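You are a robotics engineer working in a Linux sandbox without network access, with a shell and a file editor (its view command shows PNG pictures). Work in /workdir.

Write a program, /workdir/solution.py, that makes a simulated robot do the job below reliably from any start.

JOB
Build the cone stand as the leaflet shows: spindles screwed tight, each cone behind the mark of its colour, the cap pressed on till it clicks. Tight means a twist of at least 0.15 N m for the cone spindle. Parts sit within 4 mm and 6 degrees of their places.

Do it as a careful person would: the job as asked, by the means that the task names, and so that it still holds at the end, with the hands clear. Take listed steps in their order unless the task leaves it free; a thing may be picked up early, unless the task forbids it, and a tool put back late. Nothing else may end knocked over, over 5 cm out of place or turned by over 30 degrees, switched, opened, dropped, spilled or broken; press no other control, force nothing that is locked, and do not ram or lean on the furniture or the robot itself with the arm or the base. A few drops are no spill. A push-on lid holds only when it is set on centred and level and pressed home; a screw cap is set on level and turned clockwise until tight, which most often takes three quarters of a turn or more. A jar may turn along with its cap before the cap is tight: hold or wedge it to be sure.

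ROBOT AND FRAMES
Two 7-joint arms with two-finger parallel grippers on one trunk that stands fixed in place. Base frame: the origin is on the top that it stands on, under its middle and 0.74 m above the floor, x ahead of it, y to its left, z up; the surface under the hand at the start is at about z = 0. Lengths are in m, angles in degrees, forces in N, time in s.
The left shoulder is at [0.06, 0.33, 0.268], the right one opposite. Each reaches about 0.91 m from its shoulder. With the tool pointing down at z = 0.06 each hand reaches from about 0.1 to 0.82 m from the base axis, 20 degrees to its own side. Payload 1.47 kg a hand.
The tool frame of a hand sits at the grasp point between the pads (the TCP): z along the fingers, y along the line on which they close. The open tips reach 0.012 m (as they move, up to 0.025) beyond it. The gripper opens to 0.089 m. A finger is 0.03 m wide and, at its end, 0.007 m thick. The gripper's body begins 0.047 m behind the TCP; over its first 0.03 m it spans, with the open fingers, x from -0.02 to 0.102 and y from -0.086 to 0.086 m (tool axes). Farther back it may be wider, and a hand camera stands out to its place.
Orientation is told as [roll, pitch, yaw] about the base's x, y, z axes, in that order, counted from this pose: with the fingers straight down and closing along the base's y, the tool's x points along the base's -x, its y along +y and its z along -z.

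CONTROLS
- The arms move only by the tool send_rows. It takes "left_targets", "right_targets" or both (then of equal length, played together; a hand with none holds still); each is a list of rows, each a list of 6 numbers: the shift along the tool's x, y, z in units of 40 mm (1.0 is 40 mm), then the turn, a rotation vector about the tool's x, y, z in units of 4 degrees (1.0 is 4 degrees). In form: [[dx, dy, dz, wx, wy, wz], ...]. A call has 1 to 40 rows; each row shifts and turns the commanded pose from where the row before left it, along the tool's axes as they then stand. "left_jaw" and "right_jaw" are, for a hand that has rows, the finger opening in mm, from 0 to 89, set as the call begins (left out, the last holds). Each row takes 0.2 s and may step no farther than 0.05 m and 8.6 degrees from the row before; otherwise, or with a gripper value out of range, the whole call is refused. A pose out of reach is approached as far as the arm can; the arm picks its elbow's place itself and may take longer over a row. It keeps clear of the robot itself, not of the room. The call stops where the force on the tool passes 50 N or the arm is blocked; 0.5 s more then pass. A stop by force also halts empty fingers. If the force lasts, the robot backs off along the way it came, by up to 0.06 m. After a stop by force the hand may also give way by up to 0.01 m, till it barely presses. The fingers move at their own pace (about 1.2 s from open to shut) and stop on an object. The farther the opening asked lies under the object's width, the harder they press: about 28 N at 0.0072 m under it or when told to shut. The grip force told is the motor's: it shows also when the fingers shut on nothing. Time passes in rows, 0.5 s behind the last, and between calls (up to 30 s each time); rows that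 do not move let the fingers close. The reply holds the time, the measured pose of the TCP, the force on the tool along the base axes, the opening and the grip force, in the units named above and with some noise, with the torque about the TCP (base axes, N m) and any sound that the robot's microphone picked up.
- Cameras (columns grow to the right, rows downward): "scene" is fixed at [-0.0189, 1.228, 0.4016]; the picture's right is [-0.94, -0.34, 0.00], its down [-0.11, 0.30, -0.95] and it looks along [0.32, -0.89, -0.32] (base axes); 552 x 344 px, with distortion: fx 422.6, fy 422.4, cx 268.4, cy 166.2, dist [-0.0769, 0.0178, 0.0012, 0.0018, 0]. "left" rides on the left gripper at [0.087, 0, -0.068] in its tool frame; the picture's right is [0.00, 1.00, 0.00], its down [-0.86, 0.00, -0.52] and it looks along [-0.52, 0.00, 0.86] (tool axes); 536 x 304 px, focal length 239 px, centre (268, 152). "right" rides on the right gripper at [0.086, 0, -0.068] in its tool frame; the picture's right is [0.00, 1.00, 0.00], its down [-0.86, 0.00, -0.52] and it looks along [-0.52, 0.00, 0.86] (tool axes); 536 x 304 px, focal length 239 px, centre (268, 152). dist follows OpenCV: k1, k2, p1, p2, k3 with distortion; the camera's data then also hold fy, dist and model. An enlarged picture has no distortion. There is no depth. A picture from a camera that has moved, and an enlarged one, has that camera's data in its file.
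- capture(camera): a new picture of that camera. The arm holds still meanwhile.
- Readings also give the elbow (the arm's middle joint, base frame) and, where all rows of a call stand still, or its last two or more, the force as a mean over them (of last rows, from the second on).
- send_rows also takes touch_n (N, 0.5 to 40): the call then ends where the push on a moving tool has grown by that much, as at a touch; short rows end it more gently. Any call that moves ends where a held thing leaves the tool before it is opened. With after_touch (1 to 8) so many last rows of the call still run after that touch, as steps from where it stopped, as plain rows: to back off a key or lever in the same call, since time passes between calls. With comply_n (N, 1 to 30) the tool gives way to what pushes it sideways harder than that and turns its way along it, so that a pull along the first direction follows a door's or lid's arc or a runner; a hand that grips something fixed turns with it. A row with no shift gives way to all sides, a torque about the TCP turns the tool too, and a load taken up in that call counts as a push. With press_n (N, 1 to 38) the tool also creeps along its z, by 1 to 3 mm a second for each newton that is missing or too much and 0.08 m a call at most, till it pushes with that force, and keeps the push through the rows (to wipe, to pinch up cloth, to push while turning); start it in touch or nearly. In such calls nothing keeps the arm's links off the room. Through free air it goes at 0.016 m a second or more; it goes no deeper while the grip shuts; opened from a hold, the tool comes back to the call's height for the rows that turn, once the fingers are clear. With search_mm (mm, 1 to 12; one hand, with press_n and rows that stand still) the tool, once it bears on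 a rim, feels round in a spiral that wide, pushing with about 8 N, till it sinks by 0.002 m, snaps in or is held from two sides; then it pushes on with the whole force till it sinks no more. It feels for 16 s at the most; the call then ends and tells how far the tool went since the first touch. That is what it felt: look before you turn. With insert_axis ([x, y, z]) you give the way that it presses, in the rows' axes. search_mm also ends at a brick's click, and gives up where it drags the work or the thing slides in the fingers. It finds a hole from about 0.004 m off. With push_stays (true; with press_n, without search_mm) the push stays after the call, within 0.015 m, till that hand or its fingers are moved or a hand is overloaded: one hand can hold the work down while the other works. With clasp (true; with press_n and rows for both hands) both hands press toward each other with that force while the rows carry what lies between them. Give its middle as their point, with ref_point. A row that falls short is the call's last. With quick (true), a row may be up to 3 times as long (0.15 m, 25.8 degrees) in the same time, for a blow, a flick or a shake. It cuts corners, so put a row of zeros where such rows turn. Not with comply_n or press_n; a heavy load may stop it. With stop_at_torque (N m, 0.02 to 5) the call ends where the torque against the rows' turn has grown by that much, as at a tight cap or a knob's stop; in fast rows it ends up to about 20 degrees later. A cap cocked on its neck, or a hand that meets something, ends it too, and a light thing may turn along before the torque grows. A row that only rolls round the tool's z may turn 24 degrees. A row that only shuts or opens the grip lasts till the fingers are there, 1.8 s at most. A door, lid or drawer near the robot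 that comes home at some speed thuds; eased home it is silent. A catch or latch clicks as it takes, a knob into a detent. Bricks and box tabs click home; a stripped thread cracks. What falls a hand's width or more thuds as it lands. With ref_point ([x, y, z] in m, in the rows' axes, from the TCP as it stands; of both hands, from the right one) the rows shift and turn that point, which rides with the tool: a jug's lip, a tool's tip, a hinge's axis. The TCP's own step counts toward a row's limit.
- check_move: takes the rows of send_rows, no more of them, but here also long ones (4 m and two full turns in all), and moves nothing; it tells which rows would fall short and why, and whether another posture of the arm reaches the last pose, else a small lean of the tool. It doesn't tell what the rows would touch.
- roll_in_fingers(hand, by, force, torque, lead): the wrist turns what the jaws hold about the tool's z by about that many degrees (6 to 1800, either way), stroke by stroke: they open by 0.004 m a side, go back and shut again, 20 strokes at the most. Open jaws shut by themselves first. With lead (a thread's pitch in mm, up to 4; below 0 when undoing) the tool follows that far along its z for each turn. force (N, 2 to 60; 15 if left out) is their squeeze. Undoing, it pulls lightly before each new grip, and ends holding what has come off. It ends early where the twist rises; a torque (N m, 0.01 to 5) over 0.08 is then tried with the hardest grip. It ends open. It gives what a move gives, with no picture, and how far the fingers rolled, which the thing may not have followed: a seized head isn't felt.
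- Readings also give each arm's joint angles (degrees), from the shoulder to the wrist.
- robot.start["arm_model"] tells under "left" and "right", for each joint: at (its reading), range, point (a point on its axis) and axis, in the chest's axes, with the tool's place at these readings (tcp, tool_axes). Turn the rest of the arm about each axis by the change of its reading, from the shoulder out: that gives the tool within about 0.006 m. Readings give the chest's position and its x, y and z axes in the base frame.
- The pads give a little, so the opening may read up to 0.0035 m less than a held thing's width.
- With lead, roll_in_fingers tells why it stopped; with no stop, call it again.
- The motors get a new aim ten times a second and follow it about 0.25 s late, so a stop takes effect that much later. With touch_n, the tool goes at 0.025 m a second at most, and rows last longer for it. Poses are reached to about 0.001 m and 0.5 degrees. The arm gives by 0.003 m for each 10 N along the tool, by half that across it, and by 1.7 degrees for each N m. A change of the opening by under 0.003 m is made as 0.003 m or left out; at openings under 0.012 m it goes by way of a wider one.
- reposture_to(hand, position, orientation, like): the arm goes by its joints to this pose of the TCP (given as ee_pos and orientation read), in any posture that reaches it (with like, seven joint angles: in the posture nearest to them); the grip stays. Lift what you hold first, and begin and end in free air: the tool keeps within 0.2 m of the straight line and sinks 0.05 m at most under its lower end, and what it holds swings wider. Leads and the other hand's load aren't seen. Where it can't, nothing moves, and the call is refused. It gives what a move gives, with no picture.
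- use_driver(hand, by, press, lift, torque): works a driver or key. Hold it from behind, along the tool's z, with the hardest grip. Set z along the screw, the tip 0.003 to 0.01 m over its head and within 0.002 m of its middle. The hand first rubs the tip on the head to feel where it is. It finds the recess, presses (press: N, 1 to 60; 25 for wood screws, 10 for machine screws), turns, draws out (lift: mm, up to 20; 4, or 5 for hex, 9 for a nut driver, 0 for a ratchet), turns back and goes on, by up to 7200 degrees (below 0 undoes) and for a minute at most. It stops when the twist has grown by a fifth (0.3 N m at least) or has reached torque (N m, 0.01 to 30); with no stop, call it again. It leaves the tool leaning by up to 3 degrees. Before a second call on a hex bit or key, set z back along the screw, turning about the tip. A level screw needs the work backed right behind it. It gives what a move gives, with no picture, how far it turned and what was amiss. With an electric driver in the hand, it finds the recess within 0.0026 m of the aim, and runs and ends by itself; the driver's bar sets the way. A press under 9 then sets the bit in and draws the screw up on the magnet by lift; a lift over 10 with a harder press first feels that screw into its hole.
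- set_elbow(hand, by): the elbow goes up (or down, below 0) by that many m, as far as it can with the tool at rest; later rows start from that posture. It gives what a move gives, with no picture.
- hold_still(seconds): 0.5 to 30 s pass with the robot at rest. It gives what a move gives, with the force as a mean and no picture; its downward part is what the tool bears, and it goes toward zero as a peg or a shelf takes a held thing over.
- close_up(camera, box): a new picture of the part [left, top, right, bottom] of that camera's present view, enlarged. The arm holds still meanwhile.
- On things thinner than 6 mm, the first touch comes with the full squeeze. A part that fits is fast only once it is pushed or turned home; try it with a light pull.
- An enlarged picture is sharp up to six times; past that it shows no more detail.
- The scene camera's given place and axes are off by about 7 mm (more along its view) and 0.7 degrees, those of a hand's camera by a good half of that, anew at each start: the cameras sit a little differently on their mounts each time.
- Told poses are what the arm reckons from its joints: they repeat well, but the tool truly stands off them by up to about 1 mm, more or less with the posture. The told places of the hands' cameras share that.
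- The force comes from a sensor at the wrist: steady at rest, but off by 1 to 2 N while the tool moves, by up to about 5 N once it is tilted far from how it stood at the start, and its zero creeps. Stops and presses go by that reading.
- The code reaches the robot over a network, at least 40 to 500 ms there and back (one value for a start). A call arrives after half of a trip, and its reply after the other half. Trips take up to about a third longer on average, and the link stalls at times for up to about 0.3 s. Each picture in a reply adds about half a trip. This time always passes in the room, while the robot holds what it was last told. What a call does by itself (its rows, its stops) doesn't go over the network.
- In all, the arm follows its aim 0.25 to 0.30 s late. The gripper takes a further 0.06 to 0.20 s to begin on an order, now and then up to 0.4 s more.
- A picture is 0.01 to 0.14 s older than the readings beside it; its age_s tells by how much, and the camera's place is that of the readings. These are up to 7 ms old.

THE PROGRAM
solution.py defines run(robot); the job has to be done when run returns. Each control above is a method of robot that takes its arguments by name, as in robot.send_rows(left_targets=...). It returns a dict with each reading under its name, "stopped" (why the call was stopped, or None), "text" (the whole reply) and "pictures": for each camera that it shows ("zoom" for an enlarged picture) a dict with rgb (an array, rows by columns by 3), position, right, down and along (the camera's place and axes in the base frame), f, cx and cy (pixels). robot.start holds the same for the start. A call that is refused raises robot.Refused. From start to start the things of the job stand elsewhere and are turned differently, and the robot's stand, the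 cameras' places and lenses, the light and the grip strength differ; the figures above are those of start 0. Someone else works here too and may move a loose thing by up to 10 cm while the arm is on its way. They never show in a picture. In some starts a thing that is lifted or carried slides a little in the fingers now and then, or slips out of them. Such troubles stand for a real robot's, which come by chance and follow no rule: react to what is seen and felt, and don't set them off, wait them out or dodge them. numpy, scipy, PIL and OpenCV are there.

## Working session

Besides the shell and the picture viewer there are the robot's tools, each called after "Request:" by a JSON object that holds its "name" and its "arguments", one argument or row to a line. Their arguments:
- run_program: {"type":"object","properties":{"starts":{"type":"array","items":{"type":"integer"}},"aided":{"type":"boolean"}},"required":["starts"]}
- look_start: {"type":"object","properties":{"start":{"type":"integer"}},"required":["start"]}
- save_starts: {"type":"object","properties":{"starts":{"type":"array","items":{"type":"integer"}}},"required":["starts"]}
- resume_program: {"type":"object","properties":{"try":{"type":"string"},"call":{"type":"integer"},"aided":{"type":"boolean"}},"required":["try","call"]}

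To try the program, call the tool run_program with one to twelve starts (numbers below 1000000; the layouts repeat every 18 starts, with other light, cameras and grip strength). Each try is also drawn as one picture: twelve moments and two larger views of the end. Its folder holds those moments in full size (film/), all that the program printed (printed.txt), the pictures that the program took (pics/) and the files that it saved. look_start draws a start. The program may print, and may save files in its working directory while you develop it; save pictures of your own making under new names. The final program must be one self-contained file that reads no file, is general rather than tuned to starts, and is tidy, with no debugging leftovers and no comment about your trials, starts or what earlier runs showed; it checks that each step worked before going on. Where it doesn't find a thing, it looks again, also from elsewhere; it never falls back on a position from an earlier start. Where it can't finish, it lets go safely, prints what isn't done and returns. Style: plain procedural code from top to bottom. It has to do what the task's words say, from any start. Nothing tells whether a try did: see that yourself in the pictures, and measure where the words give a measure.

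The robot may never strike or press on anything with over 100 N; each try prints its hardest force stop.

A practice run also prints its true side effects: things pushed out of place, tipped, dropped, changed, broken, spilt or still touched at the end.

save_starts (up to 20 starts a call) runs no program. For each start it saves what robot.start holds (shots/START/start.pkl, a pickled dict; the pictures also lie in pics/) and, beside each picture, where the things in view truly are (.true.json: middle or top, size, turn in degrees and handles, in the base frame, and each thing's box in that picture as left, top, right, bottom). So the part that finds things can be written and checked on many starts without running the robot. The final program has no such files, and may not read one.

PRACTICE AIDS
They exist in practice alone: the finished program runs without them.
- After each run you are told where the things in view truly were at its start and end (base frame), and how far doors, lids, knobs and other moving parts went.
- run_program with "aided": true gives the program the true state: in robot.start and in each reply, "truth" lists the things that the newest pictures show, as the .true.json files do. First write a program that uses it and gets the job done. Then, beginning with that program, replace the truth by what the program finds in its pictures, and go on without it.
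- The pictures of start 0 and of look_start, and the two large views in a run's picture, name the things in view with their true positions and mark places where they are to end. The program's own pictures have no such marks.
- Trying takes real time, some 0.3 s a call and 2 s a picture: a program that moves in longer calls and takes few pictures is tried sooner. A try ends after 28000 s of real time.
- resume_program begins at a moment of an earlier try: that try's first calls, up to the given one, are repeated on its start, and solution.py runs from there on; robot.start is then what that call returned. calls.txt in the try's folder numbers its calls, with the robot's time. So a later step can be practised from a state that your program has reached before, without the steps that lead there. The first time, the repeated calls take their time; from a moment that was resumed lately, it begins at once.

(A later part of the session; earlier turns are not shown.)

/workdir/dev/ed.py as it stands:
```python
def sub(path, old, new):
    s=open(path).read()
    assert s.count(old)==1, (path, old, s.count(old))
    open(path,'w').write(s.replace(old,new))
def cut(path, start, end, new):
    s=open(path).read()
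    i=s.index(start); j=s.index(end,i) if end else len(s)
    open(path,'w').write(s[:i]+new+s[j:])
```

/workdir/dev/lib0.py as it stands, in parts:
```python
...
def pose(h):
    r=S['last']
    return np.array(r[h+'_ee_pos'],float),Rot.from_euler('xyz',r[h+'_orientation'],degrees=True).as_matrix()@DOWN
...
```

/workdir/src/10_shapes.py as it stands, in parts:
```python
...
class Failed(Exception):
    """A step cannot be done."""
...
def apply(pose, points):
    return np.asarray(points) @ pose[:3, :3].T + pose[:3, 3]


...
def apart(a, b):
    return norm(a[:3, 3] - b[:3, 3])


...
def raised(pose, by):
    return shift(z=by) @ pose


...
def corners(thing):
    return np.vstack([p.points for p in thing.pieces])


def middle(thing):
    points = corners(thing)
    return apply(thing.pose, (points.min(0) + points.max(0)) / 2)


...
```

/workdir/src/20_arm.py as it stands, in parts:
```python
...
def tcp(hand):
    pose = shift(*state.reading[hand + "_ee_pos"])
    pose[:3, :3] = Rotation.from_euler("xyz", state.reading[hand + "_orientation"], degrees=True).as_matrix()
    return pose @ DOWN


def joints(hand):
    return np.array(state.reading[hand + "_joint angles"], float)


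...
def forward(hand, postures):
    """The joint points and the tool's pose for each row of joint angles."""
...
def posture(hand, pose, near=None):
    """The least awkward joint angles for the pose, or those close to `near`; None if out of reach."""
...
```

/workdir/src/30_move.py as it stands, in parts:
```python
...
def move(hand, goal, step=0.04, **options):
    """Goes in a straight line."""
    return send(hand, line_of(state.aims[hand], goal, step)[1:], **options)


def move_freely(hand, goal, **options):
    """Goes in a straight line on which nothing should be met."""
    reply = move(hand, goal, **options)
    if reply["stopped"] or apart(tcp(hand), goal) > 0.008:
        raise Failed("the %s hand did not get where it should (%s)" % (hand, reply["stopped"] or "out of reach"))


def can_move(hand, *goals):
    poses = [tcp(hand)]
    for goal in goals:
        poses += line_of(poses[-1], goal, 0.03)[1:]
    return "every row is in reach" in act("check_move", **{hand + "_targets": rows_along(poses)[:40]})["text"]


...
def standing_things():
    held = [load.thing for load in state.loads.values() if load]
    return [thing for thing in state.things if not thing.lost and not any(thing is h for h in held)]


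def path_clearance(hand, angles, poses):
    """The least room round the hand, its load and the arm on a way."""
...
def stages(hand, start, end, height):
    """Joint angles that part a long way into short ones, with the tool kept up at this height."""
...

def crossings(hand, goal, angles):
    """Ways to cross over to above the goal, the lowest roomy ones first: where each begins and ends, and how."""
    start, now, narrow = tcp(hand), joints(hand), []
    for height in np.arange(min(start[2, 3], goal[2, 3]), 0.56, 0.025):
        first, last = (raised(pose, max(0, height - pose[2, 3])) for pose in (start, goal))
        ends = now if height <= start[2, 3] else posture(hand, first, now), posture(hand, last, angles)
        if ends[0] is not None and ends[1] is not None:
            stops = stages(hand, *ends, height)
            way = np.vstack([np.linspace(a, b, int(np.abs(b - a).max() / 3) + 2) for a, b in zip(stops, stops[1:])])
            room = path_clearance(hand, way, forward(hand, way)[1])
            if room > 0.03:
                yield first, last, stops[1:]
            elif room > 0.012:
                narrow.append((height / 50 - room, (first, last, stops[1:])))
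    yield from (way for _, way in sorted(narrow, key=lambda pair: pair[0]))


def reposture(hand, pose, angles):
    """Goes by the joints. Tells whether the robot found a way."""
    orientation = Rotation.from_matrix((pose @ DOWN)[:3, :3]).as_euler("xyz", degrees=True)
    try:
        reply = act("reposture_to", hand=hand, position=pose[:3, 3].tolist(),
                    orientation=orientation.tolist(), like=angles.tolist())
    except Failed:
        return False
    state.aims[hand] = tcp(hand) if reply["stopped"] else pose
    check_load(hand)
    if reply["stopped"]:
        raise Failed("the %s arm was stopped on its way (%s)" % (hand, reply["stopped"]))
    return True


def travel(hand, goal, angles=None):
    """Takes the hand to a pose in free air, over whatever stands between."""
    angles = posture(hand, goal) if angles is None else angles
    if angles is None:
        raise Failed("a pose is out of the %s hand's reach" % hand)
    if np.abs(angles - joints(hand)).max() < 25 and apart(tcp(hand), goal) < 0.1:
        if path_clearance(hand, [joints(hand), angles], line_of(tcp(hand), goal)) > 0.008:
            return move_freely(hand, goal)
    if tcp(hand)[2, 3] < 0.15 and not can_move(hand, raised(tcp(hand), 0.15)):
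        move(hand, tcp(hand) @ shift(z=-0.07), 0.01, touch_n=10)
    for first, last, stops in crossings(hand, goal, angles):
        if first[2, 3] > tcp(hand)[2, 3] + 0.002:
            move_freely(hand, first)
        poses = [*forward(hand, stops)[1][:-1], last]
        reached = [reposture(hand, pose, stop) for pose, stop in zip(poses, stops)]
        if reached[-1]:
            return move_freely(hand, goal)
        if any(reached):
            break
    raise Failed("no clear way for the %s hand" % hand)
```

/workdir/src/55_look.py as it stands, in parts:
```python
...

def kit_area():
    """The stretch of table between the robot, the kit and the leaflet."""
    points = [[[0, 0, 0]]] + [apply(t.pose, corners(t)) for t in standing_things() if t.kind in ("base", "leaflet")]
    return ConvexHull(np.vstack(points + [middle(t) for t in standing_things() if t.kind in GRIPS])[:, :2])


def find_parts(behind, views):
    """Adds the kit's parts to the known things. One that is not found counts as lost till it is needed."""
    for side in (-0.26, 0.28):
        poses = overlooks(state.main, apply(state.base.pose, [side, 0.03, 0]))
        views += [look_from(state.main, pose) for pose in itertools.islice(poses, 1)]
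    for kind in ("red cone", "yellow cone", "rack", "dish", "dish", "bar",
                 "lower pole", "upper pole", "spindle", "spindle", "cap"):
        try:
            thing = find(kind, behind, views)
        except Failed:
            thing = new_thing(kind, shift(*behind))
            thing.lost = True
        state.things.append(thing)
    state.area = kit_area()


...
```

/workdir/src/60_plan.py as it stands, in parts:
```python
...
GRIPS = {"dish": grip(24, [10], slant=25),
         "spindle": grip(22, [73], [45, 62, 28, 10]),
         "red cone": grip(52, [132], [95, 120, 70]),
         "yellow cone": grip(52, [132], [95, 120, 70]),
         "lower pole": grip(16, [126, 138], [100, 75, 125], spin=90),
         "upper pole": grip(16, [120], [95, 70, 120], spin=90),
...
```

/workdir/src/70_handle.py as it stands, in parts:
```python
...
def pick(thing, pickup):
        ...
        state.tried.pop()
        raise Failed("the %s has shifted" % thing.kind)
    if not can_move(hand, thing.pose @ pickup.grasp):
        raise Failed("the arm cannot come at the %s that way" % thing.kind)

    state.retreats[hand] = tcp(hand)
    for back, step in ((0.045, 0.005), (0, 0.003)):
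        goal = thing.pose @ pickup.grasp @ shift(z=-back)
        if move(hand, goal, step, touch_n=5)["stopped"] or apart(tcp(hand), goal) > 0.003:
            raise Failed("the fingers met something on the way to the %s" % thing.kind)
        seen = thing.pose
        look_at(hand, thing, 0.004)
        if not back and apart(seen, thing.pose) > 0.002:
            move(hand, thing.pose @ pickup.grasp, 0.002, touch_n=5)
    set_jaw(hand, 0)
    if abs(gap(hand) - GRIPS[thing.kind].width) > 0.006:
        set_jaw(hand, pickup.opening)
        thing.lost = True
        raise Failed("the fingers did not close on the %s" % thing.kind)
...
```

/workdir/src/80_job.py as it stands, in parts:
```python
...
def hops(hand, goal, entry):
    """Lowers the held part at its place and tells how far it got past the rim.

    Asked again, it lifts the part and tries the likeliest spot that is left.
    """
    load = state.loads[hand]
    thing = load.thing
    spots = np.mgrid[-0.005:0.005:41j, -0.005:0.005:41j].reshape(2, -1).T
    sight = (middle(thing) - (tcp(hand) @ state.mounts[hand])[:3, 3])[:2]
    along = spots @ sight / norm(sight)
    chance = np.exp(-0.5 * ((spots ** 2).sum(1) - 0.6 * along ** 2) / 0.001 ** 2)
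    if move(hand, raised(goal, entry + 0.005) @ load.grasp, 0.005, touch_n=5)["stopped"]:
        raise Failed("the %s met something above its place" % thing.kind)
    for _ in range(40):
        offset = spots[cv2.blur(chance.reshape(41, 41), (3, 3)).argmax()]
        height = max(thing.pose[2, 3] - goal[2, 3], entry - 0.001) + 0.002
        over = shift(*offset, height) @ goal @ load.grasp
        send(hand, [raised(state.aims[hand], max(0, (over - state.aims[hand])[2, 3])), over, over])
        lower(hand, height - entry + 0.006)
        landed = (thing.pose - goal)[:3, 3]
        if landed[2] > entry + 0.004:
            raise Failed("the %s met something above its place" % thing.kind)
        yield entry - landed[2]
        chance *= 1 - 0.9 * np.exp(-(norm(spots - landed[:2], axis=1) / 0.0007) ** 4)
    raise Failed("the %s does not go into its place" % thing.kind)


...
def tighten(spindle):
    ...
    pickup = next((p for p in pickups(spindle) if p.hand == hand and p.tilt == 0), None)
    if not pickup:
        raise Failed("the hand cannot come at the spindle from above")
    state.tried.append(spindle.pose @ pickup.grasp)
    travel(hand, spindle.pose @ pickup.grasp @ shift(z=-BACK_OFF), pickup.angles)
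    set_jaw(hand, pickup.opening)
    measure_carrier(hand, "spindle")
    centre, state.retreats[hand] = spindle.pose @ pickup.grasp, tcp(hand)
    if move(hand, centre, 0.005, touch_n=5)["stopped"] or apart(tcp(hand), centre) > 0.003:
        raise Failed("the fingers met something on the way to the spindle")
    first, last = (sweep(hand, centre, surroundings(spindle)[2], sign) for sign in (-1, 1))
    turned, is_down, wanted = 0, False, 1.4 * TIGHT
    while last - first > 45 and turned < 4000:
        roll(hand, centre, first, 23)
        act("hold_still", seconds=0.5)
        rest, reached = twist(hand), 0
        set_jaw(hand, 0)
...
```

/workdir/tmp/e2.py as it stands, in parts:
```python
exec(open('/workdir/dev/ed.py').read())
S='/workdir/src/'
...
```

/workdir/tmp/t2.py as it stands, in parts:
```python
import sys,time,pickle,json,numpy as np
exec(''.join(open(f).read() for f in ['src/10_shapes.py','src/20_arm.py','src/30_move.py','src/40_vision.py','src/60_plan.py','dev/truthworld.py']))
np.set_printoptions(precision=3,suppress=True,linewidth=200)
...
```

View /workdir/tmp/a.png

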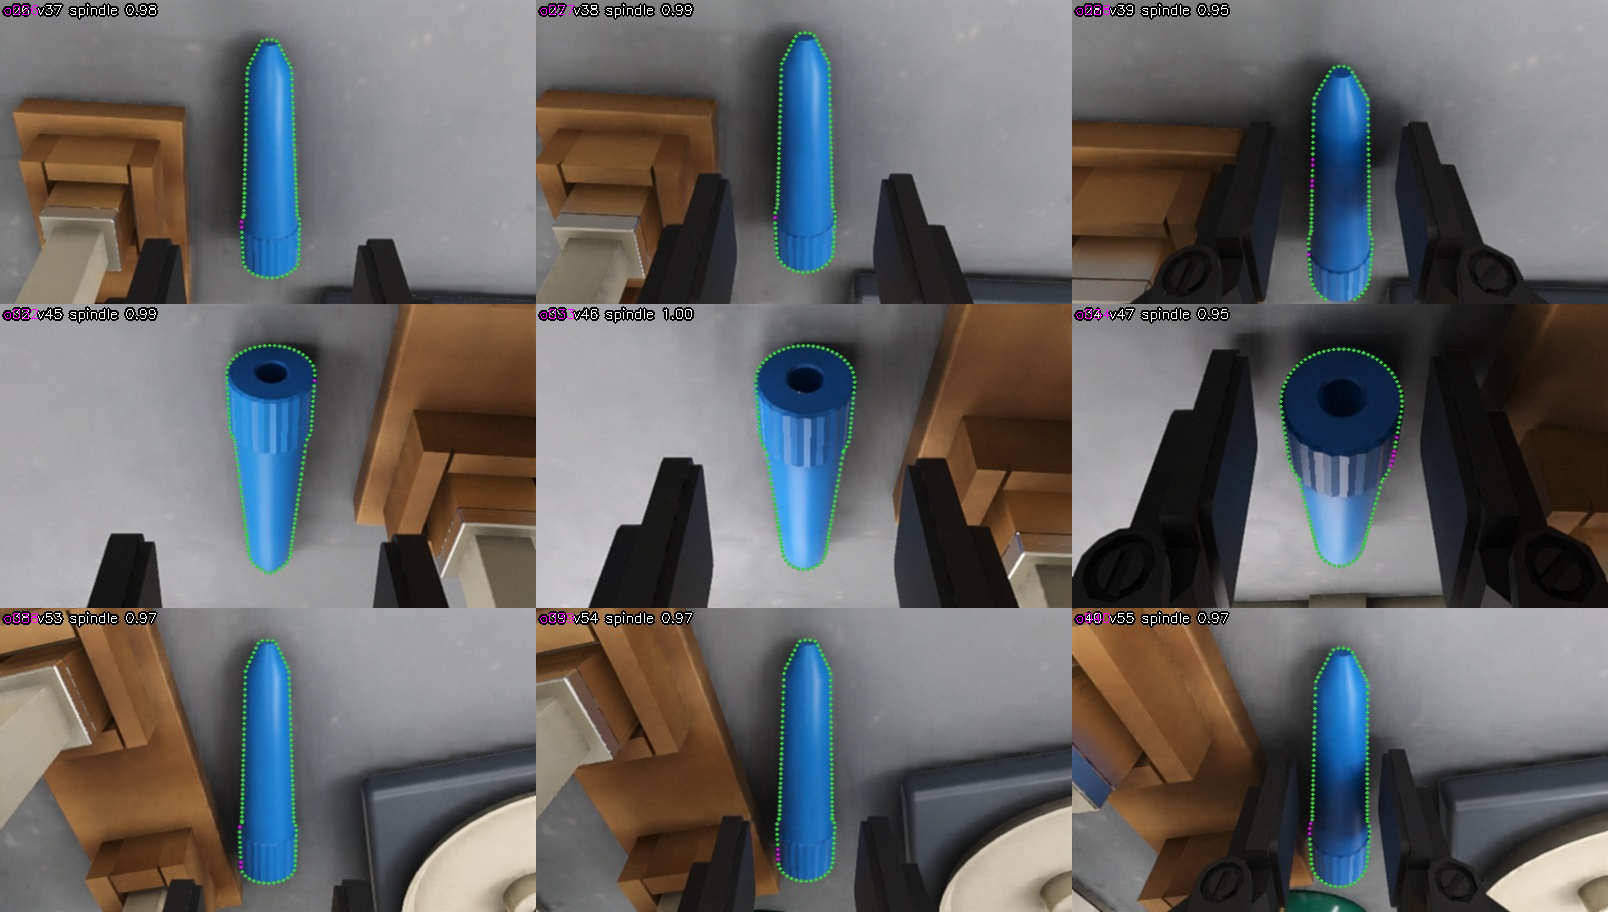

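```bash
cd /workdir; python3 - <<'EOF'
exec(open('dev/ed.py').read())
cut('src/55_look.py','def kit_area():','def find_parts','''def kit_area():
    """The stretch of table that the kit and its leaflet take up."""
    points = [apply(thing.pose, corners(thing)) for thing in standing_things() if thing.kind in ("base", "leaflet")]
    return ConvexHull(np.vstack(points + [middle(thing) for thing in standing_things() if thing.kind in GRIPS])[:, :2])


''')
sub('src/80_job.py','''    for _ in range(40):
        offset =''','''    depths = []
    for _ in range(60):
        offset =''')
sub('src/80_job.py','''        yield entry - landed[2]
        chance *= 1 - 0.9 * np.exp(-(norm(spots - landed[:2], axis=1) / 0.0007) ** 4)
''','''        depths.append(entry - landed[2])
        yield depths[-1]
        distance = norm(spots - landed[:2], axis=1)
        chance *= 1 - 0.9 * np.exp(-(distance / 0.0007) ** 4)
        if depths[-1] > np.median(depths) + 0.0006:
            chance *= 1 + 20 * np.exp(-(distance / 0.001) ** 4)
''')
sub('src/80_job.py','''    Asked again, it lifts the part and tries the likeliest spot that is left.
''','''    Asked again, it lifts the part and tries the likeliest spot that is left. A small dip means that the hole is near.
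''')
EOF
dev/build.sh final; python3 tmp/dry.py "[13]"
dev/build.sh dev
```

```text
1911 solution.py
layout 13 idle at [ 135.3 -536.8  650. ]
   pick spindle tilt -105 cost 1.1 [ 43. -34.   2. 167.  -9.  54. -46.]
   detour spindle 94 [278.8 699.5] 5.6
   pick spindle tilt -65 cost 2.4 [-135.   28.   56.  119.    4.   58. -119.]
   shove spindle cost 5.5 [332.4 316.9  31. ] [336.7 192.9  31. ] lean 28 [ 30. -43.  -4. 178. -43.  45. -33.]
   pick spindle tilt -55 cost 3.4 [100.  32. -50. 114.  -0.  76. 140.]
   end [135.3 536.6 650. ] time 52
2016 solution.py
```

Request:
{"name": "run_program", "arguments": {
  "starts": [48,41,52,37],
  "aided": true
}}

```text
start 48: the program ran to its end; ended at 1203 s after 605 calls; force stops 0; side effects: none; picture: runs/020_start48/film.png
truly, at the start (base frame, m): cone dish middle [0.146, 0.704, 0.007], turned 106.0 degrees; thread cone middle [0.382, 0.453, 0.084], turned -20.0 degrees; cone dish middle [0.436, 0.805, 0.007], turned 126.0 degrees; thread cone middle [0.395, 0.596, 0.084], turned -165.0 degrees; lower pole middle [0.385, 0.325, 0.087], turned -90.0 degrees; upper pole middle [0.385, 0.235, 0.094], turned -90.0 degrees; thread guide bar middle [0.362, 0.122, 0.008], turned 17.0 degrees; cone spindle middle [0.254, 0.235, 0.01], turned 145.0 degrees; cone spindle middle [0.332, 0.24, 0.01], turned 99.0 degrees; pole cap middle [0.149, 0.218, 0.009], turned -35.0 degrees; leaflet middle [0.607, 0.482, 0.133], turned -96.0 degrees; base foam middle [0.29, -0.095, 0.012], turned 0.0 degrees; cone stand base middle [0.225, 0.45, 0.026], turned -90.0 degrees; latex layer middle [0.29, -0.183, 0.012], turned 0.0 degrees; pocket spring middle [0.355, -0.274, 0.05], turned 70.0 degrees
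truly, at the end (base frame, m): cone dish middle [0.225, 0.364, 0.025], turned 48.0 degrees; thread cone middle [0.227, 0.535, 0.105], turned 11.0 degrees; cone dish middle [0.225, 0.535, 0.025], turned 122.0 degrees; thread cone middle [0.227, 0.365, 0.105], turned 162.0 degrees; lower pole middle [0.225, 0.45, 0.093], turned 0.0 degrees; upper pole middle [0.226, 0.45, 0.222], turned -90.0 degrees; thread guide bar middle [0.226, 0.45, 0.288], turned 89.0 degrees; pole cap middle [0.226, 0.45, 0.305], turned 113.0 degrees
The spindle is tight at 0.26 N m.
Trouble: the fingers met something on the way to the spindle.
The spindle is tight at 0.26 N m.

start 41: the program ran to its end; ended at 1113 s after 576 calls; force stops 0; side effects: none; picture: runs/020_start41/film.png
truly, at the start (base frame, m): cone dish middle [0.22, 0.649, 0.007], turned 81.0 degrees; thread cone middle [0.359, 0.376, 0.084], turned 3.0 degrees; cone dish middle [0.384, 0.732, 0.007], turned -24.0 degrees; thread cone middle [0.377, 0.525, 0.084], turned 21.0 degrees; lower pole middle [0.385, 0.275, 0.087], turned -90.0 degrees; upper pole middle [0.385, 0.185, 0.094], turned -90.0 degrees; thread guide bar middle [0.239, 0.03, 0.008], turned -126.0 degrees; cone spindle middle [0.267, 0.187, 0.048], turned 29.0 degrees; cone spindle middle [0.337, 0.203, 0.01], turned -80.0 degrees; leaflet middle [0.599, 0.371, 0.133], turned -99.0 degrees; cone stand base middle [0.225, 0.4, 0.026], turned -90.0 degrees; base foam middle [0.29, -0.145, 0.012], turned 0.0 degrees; latex layer middle [0.29, -0.233, 0.012], turned 0.0 degrees
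truly, at the end (base frame, m): cone dish middle [0.225, 0.316, 0.025], turned -18.0 degrees; thread cone middle [0.226, 0.486, 0.105], turned 48.0 degrees; cone dish middle [0.225, 0.485, 0.025], turned -27.0 degrees; thread cone middle [0.226, 0.315, 0.105], turned -25.0 degrees; lower pole middle [0.225, 0.4, 0.093], turned -90.0 degrees; upper pole middle [0.226, 0.4, 0.222], turned -90.0 degrees; thread guide bar middle [0.226, 0.401, 0.288], turned 90.0 degrees; pole cap middle [0.226, 0.4, 0.305], turned 147.0 degrees
The spindle is tight at 0.22 N m.
The spindle is tight at 0.20 N m.

start 52: the program ran to its end; ended at 900 s after 579 calls; force stops 0; side effects: none; picture: runs/020_start52/film.png
truly, at the start (base frame, m): cone dish middle [0.163, 0.726, 0.007], turned 134.0 degrees; thread cone middle [0.383, 0.429, 0.084], turned -3.0 degrees; cone dish middle [0.388, 0.741, 0.007], turned 95.0 degrees; thread cone middle [0.382, 0.568, 0.084], turned 39.0 degrees; lower pole middle [0.385, 0.325, 0.087], turned -90.0 degrees; upper pole middle [0.385, 0.235, 0.094], turned -90.0 degrees; thread guide bar middle [0.399, 0.143, 0.008], turned 146.0 degrees; cone spindle middle [0.248, 0.258, 0.01], turned -23.0 degrees; cone spindle middle [0.321, 0.259, 0.01], turned 54.0 degrees; pole cap middle [0.176, 0.216, 0.009], turned 3.0 degrees; leaflet middle [0.586, 0.442, 0.133], turned -95.0 degrees; base foam middle [0.29, -0.095, 0.012], turned 0.0 degrees; cone stand base middle [0.225, 0.45, 0.026], turned -90.0 degrees; latex layer middle [0.29, -0.183, 0.012], turned 0.0 degrees; pocket spring middle [0.355, -0.274, 0.05], turned 70.0 degrees
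truly, at the end (base frame, m): cone dish middle [0.225, 0.534, 0.025], turned 111.0 degrees; thread cone middle [0.225, 0.534, 0.105], turned 25.0 degrees; cone dish middle [0.224, 0.363, 0.025], turned 93.0 degrees; thread cone middle [0.225, 0.364, 0.105], turned 15.0 degrees; lower pole middle [0.224, 0.449, 0.093], turned 0.0 degrees; upper pole middle [0.225, 0.449, 0.222], turned -89.0 degrees; thread guide bar middle [0.225, 0.449, 0.288], turned -91.0 degrees; pole cap middle [0.225, 0.449, 0.305], turned 143.0 degrees
The spindle is tight at 0.26 N m.
The spindle is tight at 0.29 N m.

start 37: the program ran to its end; ended at 800 s after 516 calls; force stops 0; side effects: none; picture: runs/020_start37/film.png
truly, at the start (base frame, m): cone dish middle [0.12, 0.804, 0.007], turned -10.0 degrees; thread cone middle [0.363, 0.428, 0.084], turned 1.0 degrees; cone dish middle [0.325, 0.795, 0.007], turned 176.0 degrees; thread cone middle [0.388, 0.586, 0.084], turned 14.0 degrees; lower pole middle [0.385, 0.325, 0.087], turned -90.0 degrees; upper pole middle [0.385, 0.235, 0.094], turned -90.0 degrees; thread guide bar middle [0.376, 0.093, 0.008], turned 3.0 degrees; cone spindle middle [0.27, 0.245, 0.048], turned 20.0 degrees; cone spindle middle [0.33, 0.259, 0.01], turned -102.0 degrees; leaflet middle [0.591, 0.408, 0.133], turned -93.0 degrees; cone stand base middle [0.225, 0.45, 0.026], turned -90.0 degrees; base foam middle [0.29, -0.095, 0.012], turned 0.0 degrees; latex layer middle [0.29, -0.183, 0.012], turned 0.0 degrees; pocket spring middle [0.355, -0.274, 0.05], turned 70.0 degrees
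truly, at the end (base frame, m): cone dish middle [0.225, 0.364, 0.025], turned -45.0 degrees; thread cone middle [0.226, 0.537, 0.105], turned 44.0 degrees; cone dish middle [0.224, 0.535, 0.025], turned 164.0 degrees; thread cone middle [0.226, 0.365, 0.105], turned -16.0 degrees; lower pole middle [0.225, 0.45, 0.093], turned 0.0 degrees; upper pole middle [0.225, 0.45, 0.222], turned -90.0 degrees; thread guide bar middle [0.225, 0.45, 0.288], turned 90.0 degrees; pole cap middle [0.225, 0.45, 0.305], turned 111.0 degrees
The spindle is tight at 0.24 N m.
Trouble: no clear way for the left hand.
The spindle is tight at 0.23 N m.
```

```bash
cd /workdir; cat > tmp/sum.sh <<'EOF'
#!/bin/bash
# short story of a run
for d in "$@"; do echo "== $d"; grep -E "PLAN|DETOUR|PRINT|REFUSED|^#[0-9]+ check|END|heard|NOTE (found|twist|drop)|rim|Error|File|surveyed" $d/log.txt | sed -E 's/ +/ /g; s/\[ /[/g; s/ \]/]/g; s/; the commanded pose.*//; s/ F\[.*(heard|STOP)/ \1/' | awk '/^ rim/{n++;last=$0;next} {if(n>1)print "   hops",n,last; n=0; print}' | grep -vE "PLAN pick (dish|yellow cone|red cone|lower pole|upper pole|bar|cap) [a-z]+ tilt -?[12]?0 cost [01]\." | cut -c1-${W:-150}; done
EOF
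chmod +x tmp/sum.sh; tmp/sum.sh runs/020_*
```

```text
== runs/020_start37
CHECKPOINT 46 surveyed real 118
PLAN pick spindle left tilt -10 cost 0.5 at [269.5 244.3 0.] lean 0 [25. -35. 2. 156. -3. 68. -20.]
   hops 3  rim [-0.1 -0.5] sunk 4.9 [0.4 1. 0.9]
NOTE twist 0.24 rest 0.01
PRINT The spindle is tight at 0.24 N m.
PLAN pick spindle left tilt -65 cost 6.1 at [339.6 304.4 13.3] lean 94 [153. 36. -106. 152. 11. 54. 110.]
#238 reposture_to {'like': [27, -8, -43, 130, 9, 121, 75]} REFUSED the robot refused: it found no way there; nothing moved
#239 reposture_to {'like': [-21, -3, -12, 131, 21, 122, 42]} REFUSED the robot refused: it found no way there; nothing moved
#240 reposture_to {'like': [-51, -11, 2, 134, 22, 118, 20]} REFUSED the robot refused: it found no way there; nothing moved
PRINT Trouble: no clear way for the left hand.
NOTE twist 0.23 rest 0.02
PRINT The spindle is tight at 0.23 N m.
PLAN pick cap left tilt -37 cost 1.3 at [109.9 259.7 0.] lean 0 [57. -17. -1. 159. -1. 75. -0.]
#481 check left hand would fall short: row 1, 2, 3, 4, 5 (row 1: the arm would meet the robot's body; short by 0.03 m and 0.0 degrees; another posture
#498 t782 send_r l {targets: 1} p[234.7 460.1 327.5] heard: snap
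END real 1509 calls 516 views 91
== runs/020_start41
CHECKPOINT 49 surveyed real 159
   hops 6  rim [0.7 -0.2] sunk 5.9 [-0.4 -0.2 -0.7]
   hops 5  rim [1.2 -1.2] sunk 6.2 [0.5 -0.7 -0.4]
PLAN pick spindle left tilt 0 cost 0.0 at [265.4 187.1 0.] lean 0 [34. -43. 0. 162. 0. 61. 2.]
   hops 2  rim [-0.3 0.7] sunk 4.9 [-0.4 -0.3 0.1]
NOTE twist 0.03 rest 0.0
NOTE twist 0.22 rest 0.01
PRINT The spindle is tight at 0.22 N m.
PLAN pick spindle left tilt 90 cost 6.9 at [329.5 248.7 13.3] lean 94 [38. -45. -7. 177. -34. 40. -22.]
DETOUR to [333. 38.9 13.3] lean 94 cost 8.7 [46. 17. -2. 121. 3. 62. 82.]
PLAN pick spindle left tilt -65 cost 3.5 at [335.8 35.8 13.3] lean 94 [-41. 23. 65. 128. 7. 54. -119.]
#295 reposture_to {'like': [-12, -3, 46, 126, 6, 93, -87]} REFUSED the robot refused: it found no way there; nothing moved
#296 reposture_to {'like': [23, -4, 19, 134, -13, 102, -51]} REFUSED the robot refused: it found no way there; nothing moved
#297 reposture_to {'like': [48, -6, -3, 143, -23, 104, -16]} REFUSED the robot refused: it found no way there; nothing moved
#299 reposture_to {'like': [-19, -4, 54, 122, 5, 99, -87]} REFUSED the robot refused: it found no way there; nothing moved
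#300 reposture_to {'like': [7, -5, 35, 132, -13, 106, -53]} REFUSED the robot refused: it found no way there; nothing moved
#301 reposture_to {'like': [49, -9, -3, 142, -23, 109, -18]} REFUSED the robot refused: it found no way there; nothing moved
NOTE twist 0.2 rest 0.02
PRINT The spindle is tight at 0.20 N m.
PLAN pick cap left tilt -37 cost 1.3 at [67.8 239.3 0.] lean 0 [91. -16. -3. 158. -1. 75. -0.]
#558 t1087 send_r l {targets: 1} p[235.4 410.1 326.6] heard: snap
END real 2010 calls 576 views 97
== runs/020_start48
CHECKPOINT 44 surveyed real 133
   hops 2  rim [0.5 0.6] sunk 5.6 [-0.3 -0.2 0.]
PLAN pick spindle left tilt -105 cost 0.5 at [291.9 206.4 13.3] lean 94 [27. -27. 1. 162. -1. 57. -6.]
DETOUR to [200. 732. 13.3] lean 94 cost 5.3 [-64. 8. -4. 137. 21. 35. 80.]
PLAN pick spindle left tilt -65 cost 2.4 at [201.6 736.3 13.3] lean 94 [5. 25. -55. 122. -7. 56. 119.]
   hops 6  rim [-0.4 1.1] sunk 4.5 [-0.9 0.3 -0.7]
NOTE twist 0.02 rest 0.01
NOTE twist 0.26 rest 0.0
PRINT The spindle is tight at 0.26 N m.
PLAN pick spindle left tilt 90 cost 4.9 at [338.4 194.9 13.3] lean 94 [11. -30. 1. 165. 6. 43. 106.]
PRINT Trouble: the fingers met something on the way to the spindle.
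PLAN pick spindle left tilt -120 cost 6.1 at [338.9 193.4 13.3] lean 94 [-9. 0. 51. 137. -18. 65. -29.]
DETOUR to [293.2 718.7 13.3] lean 94 cost 8.0 [-48. 22. -2. 115. -22. 62. -38.]
PLAN pick spindle left tilt -65 cost 2.5 at [293.8 719.4 13.3] lean 94 [-171. 29. 88. 144. 0. 33. -86.]
   hops 2  rim [-0.5 -0.7] sunk 4.5 [-1.4 0.3 1.1]
NOTE twist 0.02 rest 0.0
NOTE twist 0.26 rest 0.0
PRINT The spindle is tight at 0.26 N m.
   hops 4  rim [0.4 1.2] sunk 4.1 [-1.1 1.8 -1.3]
PLAN pick cap left tilt -30 cost 1.1 at [147.7 217.2 0.] lean 0 [58. -16. -2. 155. -2. 71. -2.]
#588 t1177 send_r l {targets: 1} p[226.2 459.6 325.9] heard: snap
END real 2113 calls 605 views 105
== runs/020_start52
CHECKPOINT 45 surveyed real 126
PLAN pick spindle left tilt -65 cost 3.2 at [220.3 218.4 13.3] lean 94 [40. -36. -55. 162. -8. 60. -123.]
NOTE twist 0.04 rest 0.0
NOTE twist 0.02 rest 0.01
NOTE twist 0.26 rest 0.01
PRINT The spindle is tight at 0.26 N m.
PLAN pick spindle left tilt -105 cost 2.1 at [292.2 221. 13.3] lean 94 [31. -35. -0. 169. -16. 46. -84.]
DETOUR to [288.9 688.5 13.3] lean 94 cost 5.3 [-55. 7. -3. 138. -19. 33. -87.]
PLAN pick spindle left tilt -65 cost 2.4 at [290.5 690.9 13.3] lean 94 [-127. 30. 53. 115. 1. 62. -122.]
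   hops 2  rim [-1.7 0.6] sunk 4.1 [-0.4 0.6 0.2]
NOTE twist 0.02 rest 0.0
NOTE twist 0.29 rest 0.0
PRINT The spindle is tight at 0.29 N m.
#561 t881 send_r l {targets: 1} p[224.9 455. 324.4] heard: snap
END real 1716 calls 579 views 96
```

```bash
cd /workdir; grep -E "^#(23[3-9]|24[0-9]|25[0-2]) " runs/020_start37/log.txt | sed -E 's/ +/ /g; s/F\[.*\] g/g/' | cut -c1-170; echo; grep -E "^#(29[0-9]|30[0-6]) " runs/020_start41/log.txt | sed -E 's/ +/ /g; s/F\[.*\] g/g/' | cut -c1-170; echo; grep -B8 -A3 "fingers met" runs/020_start48/log.txt | sed -E 's/ +/ /g' | cut -c1-220; sed -n '238,240p' runs/020_start37/calls.txt | cut -c1-300
```

```text
#233 t374 send_r l {targets: 1, jaw: 0.0} p[324.7 233.6 30.1] g18.4 q[133 48 -82 157 37 42 91] 
#234 t376 send_r l {targets: 8, touch_n: 15} p[324.6 234. 69.9] g18.4 q[141 50 -94 157 33 50 90] 
#236 t378 send_r l {targets: 5} p[325.1 235. 269.4] g18.4 q[ 149 59 -127 140 15 81 81] 
#237 t379 repost l {like: [102, 47, -113, 127, 9, 111, 56]} p[273.7 346.3 270. ] g18.4 q[ 100 49 -113 127 10 112 54] 
#238 reposture_to {'like': [27, -8, -43, 130, 9, 121, 75]} REFUSED the robot refused: it found no way there; nothing moved
#239 reposture_to {'like': [-21, -3, -12, 131, 21, 122, 42]} REFUSED the robot refused: it found no way there; nothing moved
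#240 reposture_to {'like': [-51, -11, 2, 134, 22, 118, 20]} REFUSED the robot refused: it found no way there; nothing moved
#242 t381 repost l {like: [92, 21, -88, 130, -7, 121, 27]} p[220.6 354.5 261.2] g18.4 q[ 92 21 -88 130 -7 121 27] 
#243 t383 repost l {like: [63, -5, -39, 136, -17, 123, 2]} p[207.4 344.6 261. ] g18.4 q[ 61 -5 -37 136 -17 123 1] 
#244 t385 repost l {like: [36, -20, 5, 145, -28, 113, -27]} p[232.2 344.8 260.6] g18.4 q[ 35 -20 6 145 -28 113 -27] 
#245 t386 send_r l {targets: 3} p[232.6 344.9 160.9] g18.4 q[ 34 -7 5 152 -28 96 -18] 
#248 t387 send_r l {targets: 1} p[232.7 344.9 160.8] g18.4 q[ 34 -7 5 152 -28 96 -18] 
#249 t390 send_r l {targets: 9, touch_n: 5} p[233.4 344.4 121.1] g18.4 q[ 33 1 5 152 -29 89 -14] 
#250 t391 send_r l {targets: 3} p[233.2 344.1 123.1] g18.4 q[ 33 0 5 152 -29 89 -14] 
#251 t394 send_r l {targets: 12, touch_n: 3} p[232.8 344. 111.6] g18.4 q[ 33 3 5 152 -29 87 -13] STOP stopped in row 12 (left hand): the force on the tool changed by as m
#252 t395 send_r l {targets: 5, touch_n: 3} p[232.7 344. 111.6] g18.4 q[ 33 3 5 152 -29 87 -13] STOP stopped in row 4 (left hand): the force on the tool changed by as muc

#291 t581 send_r l {targets: 1, jaw: 0.0} p[377.5 72.2 29.6] g20.3 q[ -31 32 58 134 -1 39 -112] 
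#292 t583 send_r l {targets: 9, touch_n: 15} p[378. 73. 69.7] g20.3 q[ -37 27 65 134 3 45 -113] 
#294 t586 send_r l {targets: 4} p[377.3 72.9 193.8] g20.3 q[ -70 13 99 127 16 65 -116] 
#295 reposture_to {'like': [-12, -3, 46, 126, 6, 93, -87]} REFUSED the robot refused: it found no way there; nothing moved
#296 reposture_to {'like': [23, -4, 19, 134, -13, 102, -51]} REFUSED the robot refused: it found no way there; nothing moved
#297 reposture_to {'like': [48, -6, -3, 143, -23, 104, -16]} REFUSED the robot refused: it found no way there; nothing moved
#298 t588 send_r l {targets: 1} p[377.5 73.7 219.4] g20.3 q[ -75 16 105 125 13 68 -112] 
#299 reposture_to {'like': [-19, -4, 54, 122, 5, 99, -87]} REFUSED the robot refused: it found no way there; nothing moved
#300 reposture_to {'like': [7, -5, 35, 132, -13, 106, -53]} REFUSED the robot refused: it found no way there; nothing moved
#301 reposture_to {'like': [49, -9, -3, 142, -23, 109, -18]} REFUSED the robot refused: it found no way there; nothing moved
#302 t591 send_r l {targets: 1} p[377.8 73.4 244.2] g20.3 q[ -77 18 108 122 11 72 -109] 
#303 t594 repost l {like: [12, -11, 22, 126, 4, 102, -74]} p[258.4 179. 245.2] g20.3 q[ 12 -11 22 126 4 102 -73] 
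#304 t596 repost l {like: [49, -11, -3, 140, -23, 113, -20]} p[231.6 296.4 244.5] g20.3 q[ 47 -11 -1 140 -23 113 -20] 
#305 t598 send_r l {targets: 3} p[231.8 296.2 142.9] g20.3 q[ 46 2 -1 145 -23 96 -13] 

#256 t527 send_r l {targets: 1} p[224.1 534.2 213.1] F[-0.8, 0.4, -1.5] M[-0.05, -0.1, -0.01] g28.0 q[-66 -44 13 155 10 68 89] 
#257 t529 repost l {like: [-27, -42, 6, 155, 6, 67, 99]} p[315.5 415.1 214.9] F[-0.6, -0.1, -1.3] M[0.0, -0.08, 0.0] g28.0 q[-27 -42 6 154 6 67 99] 
#258 t531 repost l {like: [11, -40, 1, 154, 4, 65, 108]} p[328.4 262.5 213.9] F[-0.3, 0.1, -1.1] M[-0.03, -0.03, -0.01] g28.0 q[ 9 -40 2 154 5 65 107] 
#259 t532 send_r l {targets: 3} p[327.6 263. 113.1] F[-0.4, 0.4, -1.2] M[-0.08, -0.04, 0.0] g28.0 q[ 9 -30 3 165 8 44 105] 
 match o31 v43 spindle sup 0.96 n 107 share 1.00 d [-0. -1.7 0. ] [ 0. -0. -0.4] at [338.1 193.1 13.3]
#263 t538 send_r l {targets: 9, touch_n: 5} p[328.8 258.7 73.6] F[-0.5, 0.3, -1.1] M[-0.05, -0.06, 0.01] g28.0 q[ 10 -22 4 168 9 33 104] 
 match o32 v44 spindle sup 0.95 n 105 share 1.00 d [ 0.6 0.3 -0. ] [-0. -0. 0.2] at [338.9 193.4 13.3]
#265 t543 send_r l {targets: 15, touch_n: 5} p[330.2 255.5 28.8] F[-0.8, 0.6, -0.6] M[-0.1, -0.07, 0.01] g28.0 q[ 11 -10 4 168 12 20 103] STOP stopped in row 15 (left hand): the force on the tool changed by as much as wa
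PRINT Trouble: the fingers met something on the way to the spindle.
#266 t545 send_r l {targets: 6} p[326.5 263.4 113. ] F[-0.6, 0.8, -1.6] M[-0.13, -0.09, 0.0] g28.0 q[ 8 -30 4 166 8 44 105] 
PLAN pick spindle left tilt -120 cost 6.1 at [338.9 193.4 13.3] lean 94 [ -9. 0. 51. 137. -18. 65. -29.]
#268 t553 send_r l {targets: 4} p[325.5 263.9 238.3] F[-0.6, 0.5, -1.3] M[-0.09, -0.08, 0.0] g28.0 q[ 8 -42 3 151 6 70 106] 
238 379.5 s close_up
239 381.2 s reposture_to
240 383.3 s reposture_to
```

```bash
cd /workdir; python3 - <<'EOF'
exec(open('dev/ed.py').read())
cut('src/30_move.py','def crossings(','def reposture(','''def crossing(hand, goal, angles, lowest):
    """The lowest roomy way to cross over to above the goal: its height and its stops. None if all are blocked."""
    start, now, ways = tcp(hand), joints(hand), []
    for height in np.arange(lowest, 0.56, 0.025):
        first, last = (raised(pose, max(0, height - pose[2, 3])) for pose in (start, goal))
        ends = now if height <= start[2, 3] else posture(hand, first, now), posture(hand, last, angles)
        if ends[0] is not None and ends[1] is not None:
            stops = stages(hand, *ends, height)
            way = np.vstack([np.linspace(a, b, int(np.abs(b - a).max() / 3) + 2) for a, b in zip(stops, stops[1:])])
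            room = path_clearance(hand, way, forward(hand, way)[1])
            found = SimpleNamespace(height=height, stops=stops[1:], poses=[*forward(hand, stops)[1][1:-1], last],
                                    cost=height / 50 - room)
            if room > 0.03:
                return found
            if room > 0.012:
                ways.append(found)
    return min(ways, key=lambda way: way.cost, default=None)


''')
cut('src/30_move.py','    for first, last, stops in crossings(',None,'''    way = crossing(hand, goal, angles, min(tcp(hand)[2, 3], goal[2, 3]))
    while way:
        if way.height > tcp(hand)[2, 3] + 0.002:
            move_freely(hand, raised(tcp(hand), way.height - tcp(hand)[2, 3]))
        if all(reposture(hand, pose, stop) for pose, stop in zip(way.poses, way.stops)):
            return move_freely(hand, goal)
        way = crossing(hand, goal, angles, way.height + 0.04)
    raise Failed("no clear way for the %s hand" % hand)


''')
sub('src/70_handle.py','''        if move(hand, goal, step, touch_n=5)["stopped"] or apart(tcp(hand), goal) > 0.003:
            raise Failed("the fingers met something on the way to the %s" % thing.kind)
        seen''','''        if not creep(hand, goal, step):
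            raise Failed("the fingers met something on the way to the %s" % thing.kind)
        seen''')
sub('src/80_job.py','''    if move(hand, centre, 0.005, touch_n=5)["stopped"] or apart(tcp(hand), centre) > 0.003:''','''    if not creep(hand, centre, 0.005):''')
sub('src/30_move.py','''def can_move(''','''def creep(hand, goal, step):
    """Goes slowly in a straight line, and stops at a touch. Tells whether the hand got there."""
    is_stopped = move(hand, goal, step, touch_n=5)["stopped"]
    return apart(tcp(hand), goal) < (0.0015 if is_stopped else 0.003)


def can_move(''')
EOF
tail -30 src/30_move.py; dev/build.sh final; python3 tmp/dry.py "[1]"; dev/build.sh dev
```

```text
                    orientation=orientation.tolist(), like=angles.tolist())
    except Failed:
        return False
    state.aims[hand] = tcp(hand) if reply["stopped"] else pose
    check_load(hand)
    if reply["stopped"]:
        raise Failed("the %s arm was stopped on its way (%s)" % (hand, reply["stopped"]))
    return True


def travel(hand, goal, angles=None):
    """Takes the hand to a pose in free air, over whatever stands between."""
    angles = posture(hand, goal) if angles is None else angles
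    if angles is None:
        raise Failed("a pose is out of the %s hand's reach" % hand)
    if np.abs(angles - joints(hand)).max() < 25 and apart(tcp(hand), goal) < 0.1:
        if path_clearance(hand, [joints(hand), angles], line_of(tcp(hand), goal)) > 0.008:
            return move_freely(hand, goal)
    if tcp(hand)[2, 3] < 0.15 and not can_move(hand, raised(tcp(hand), 0.15)):
        move(hand, tcp(hand) @ shift(z=-0.07), 0.01, touch_n=10)
    way = crossing(hand, goal, angles, min(tcp(hand)[2, 3], goal[2, 3]))
    while way:
        if way.height > tcp(hand)[2, 3] + 0.002:
            move_freely(hand, raised(tcp(hand), way.height - tcp(hand)[2, 3]))
        if all(reposture(hand, pose, stop) for pose, stop in zip(way.poses, way.stops)):
            return move_freely(hand, goal)
        way = crossing(hand, goal, angles, way.height + 0.04)
    raise Failed("no clear way for the %s hand" % hand)


1917 solution.py
layout 1 idle at [ 135.2 -536.7  650. ]
   pick spindle tilt -65 cost 5.9 [ 153.   36. -106.  152.   11.   54.  110.]
   end [135.2 536.7 650. ] time 42
2022 solution.py
```

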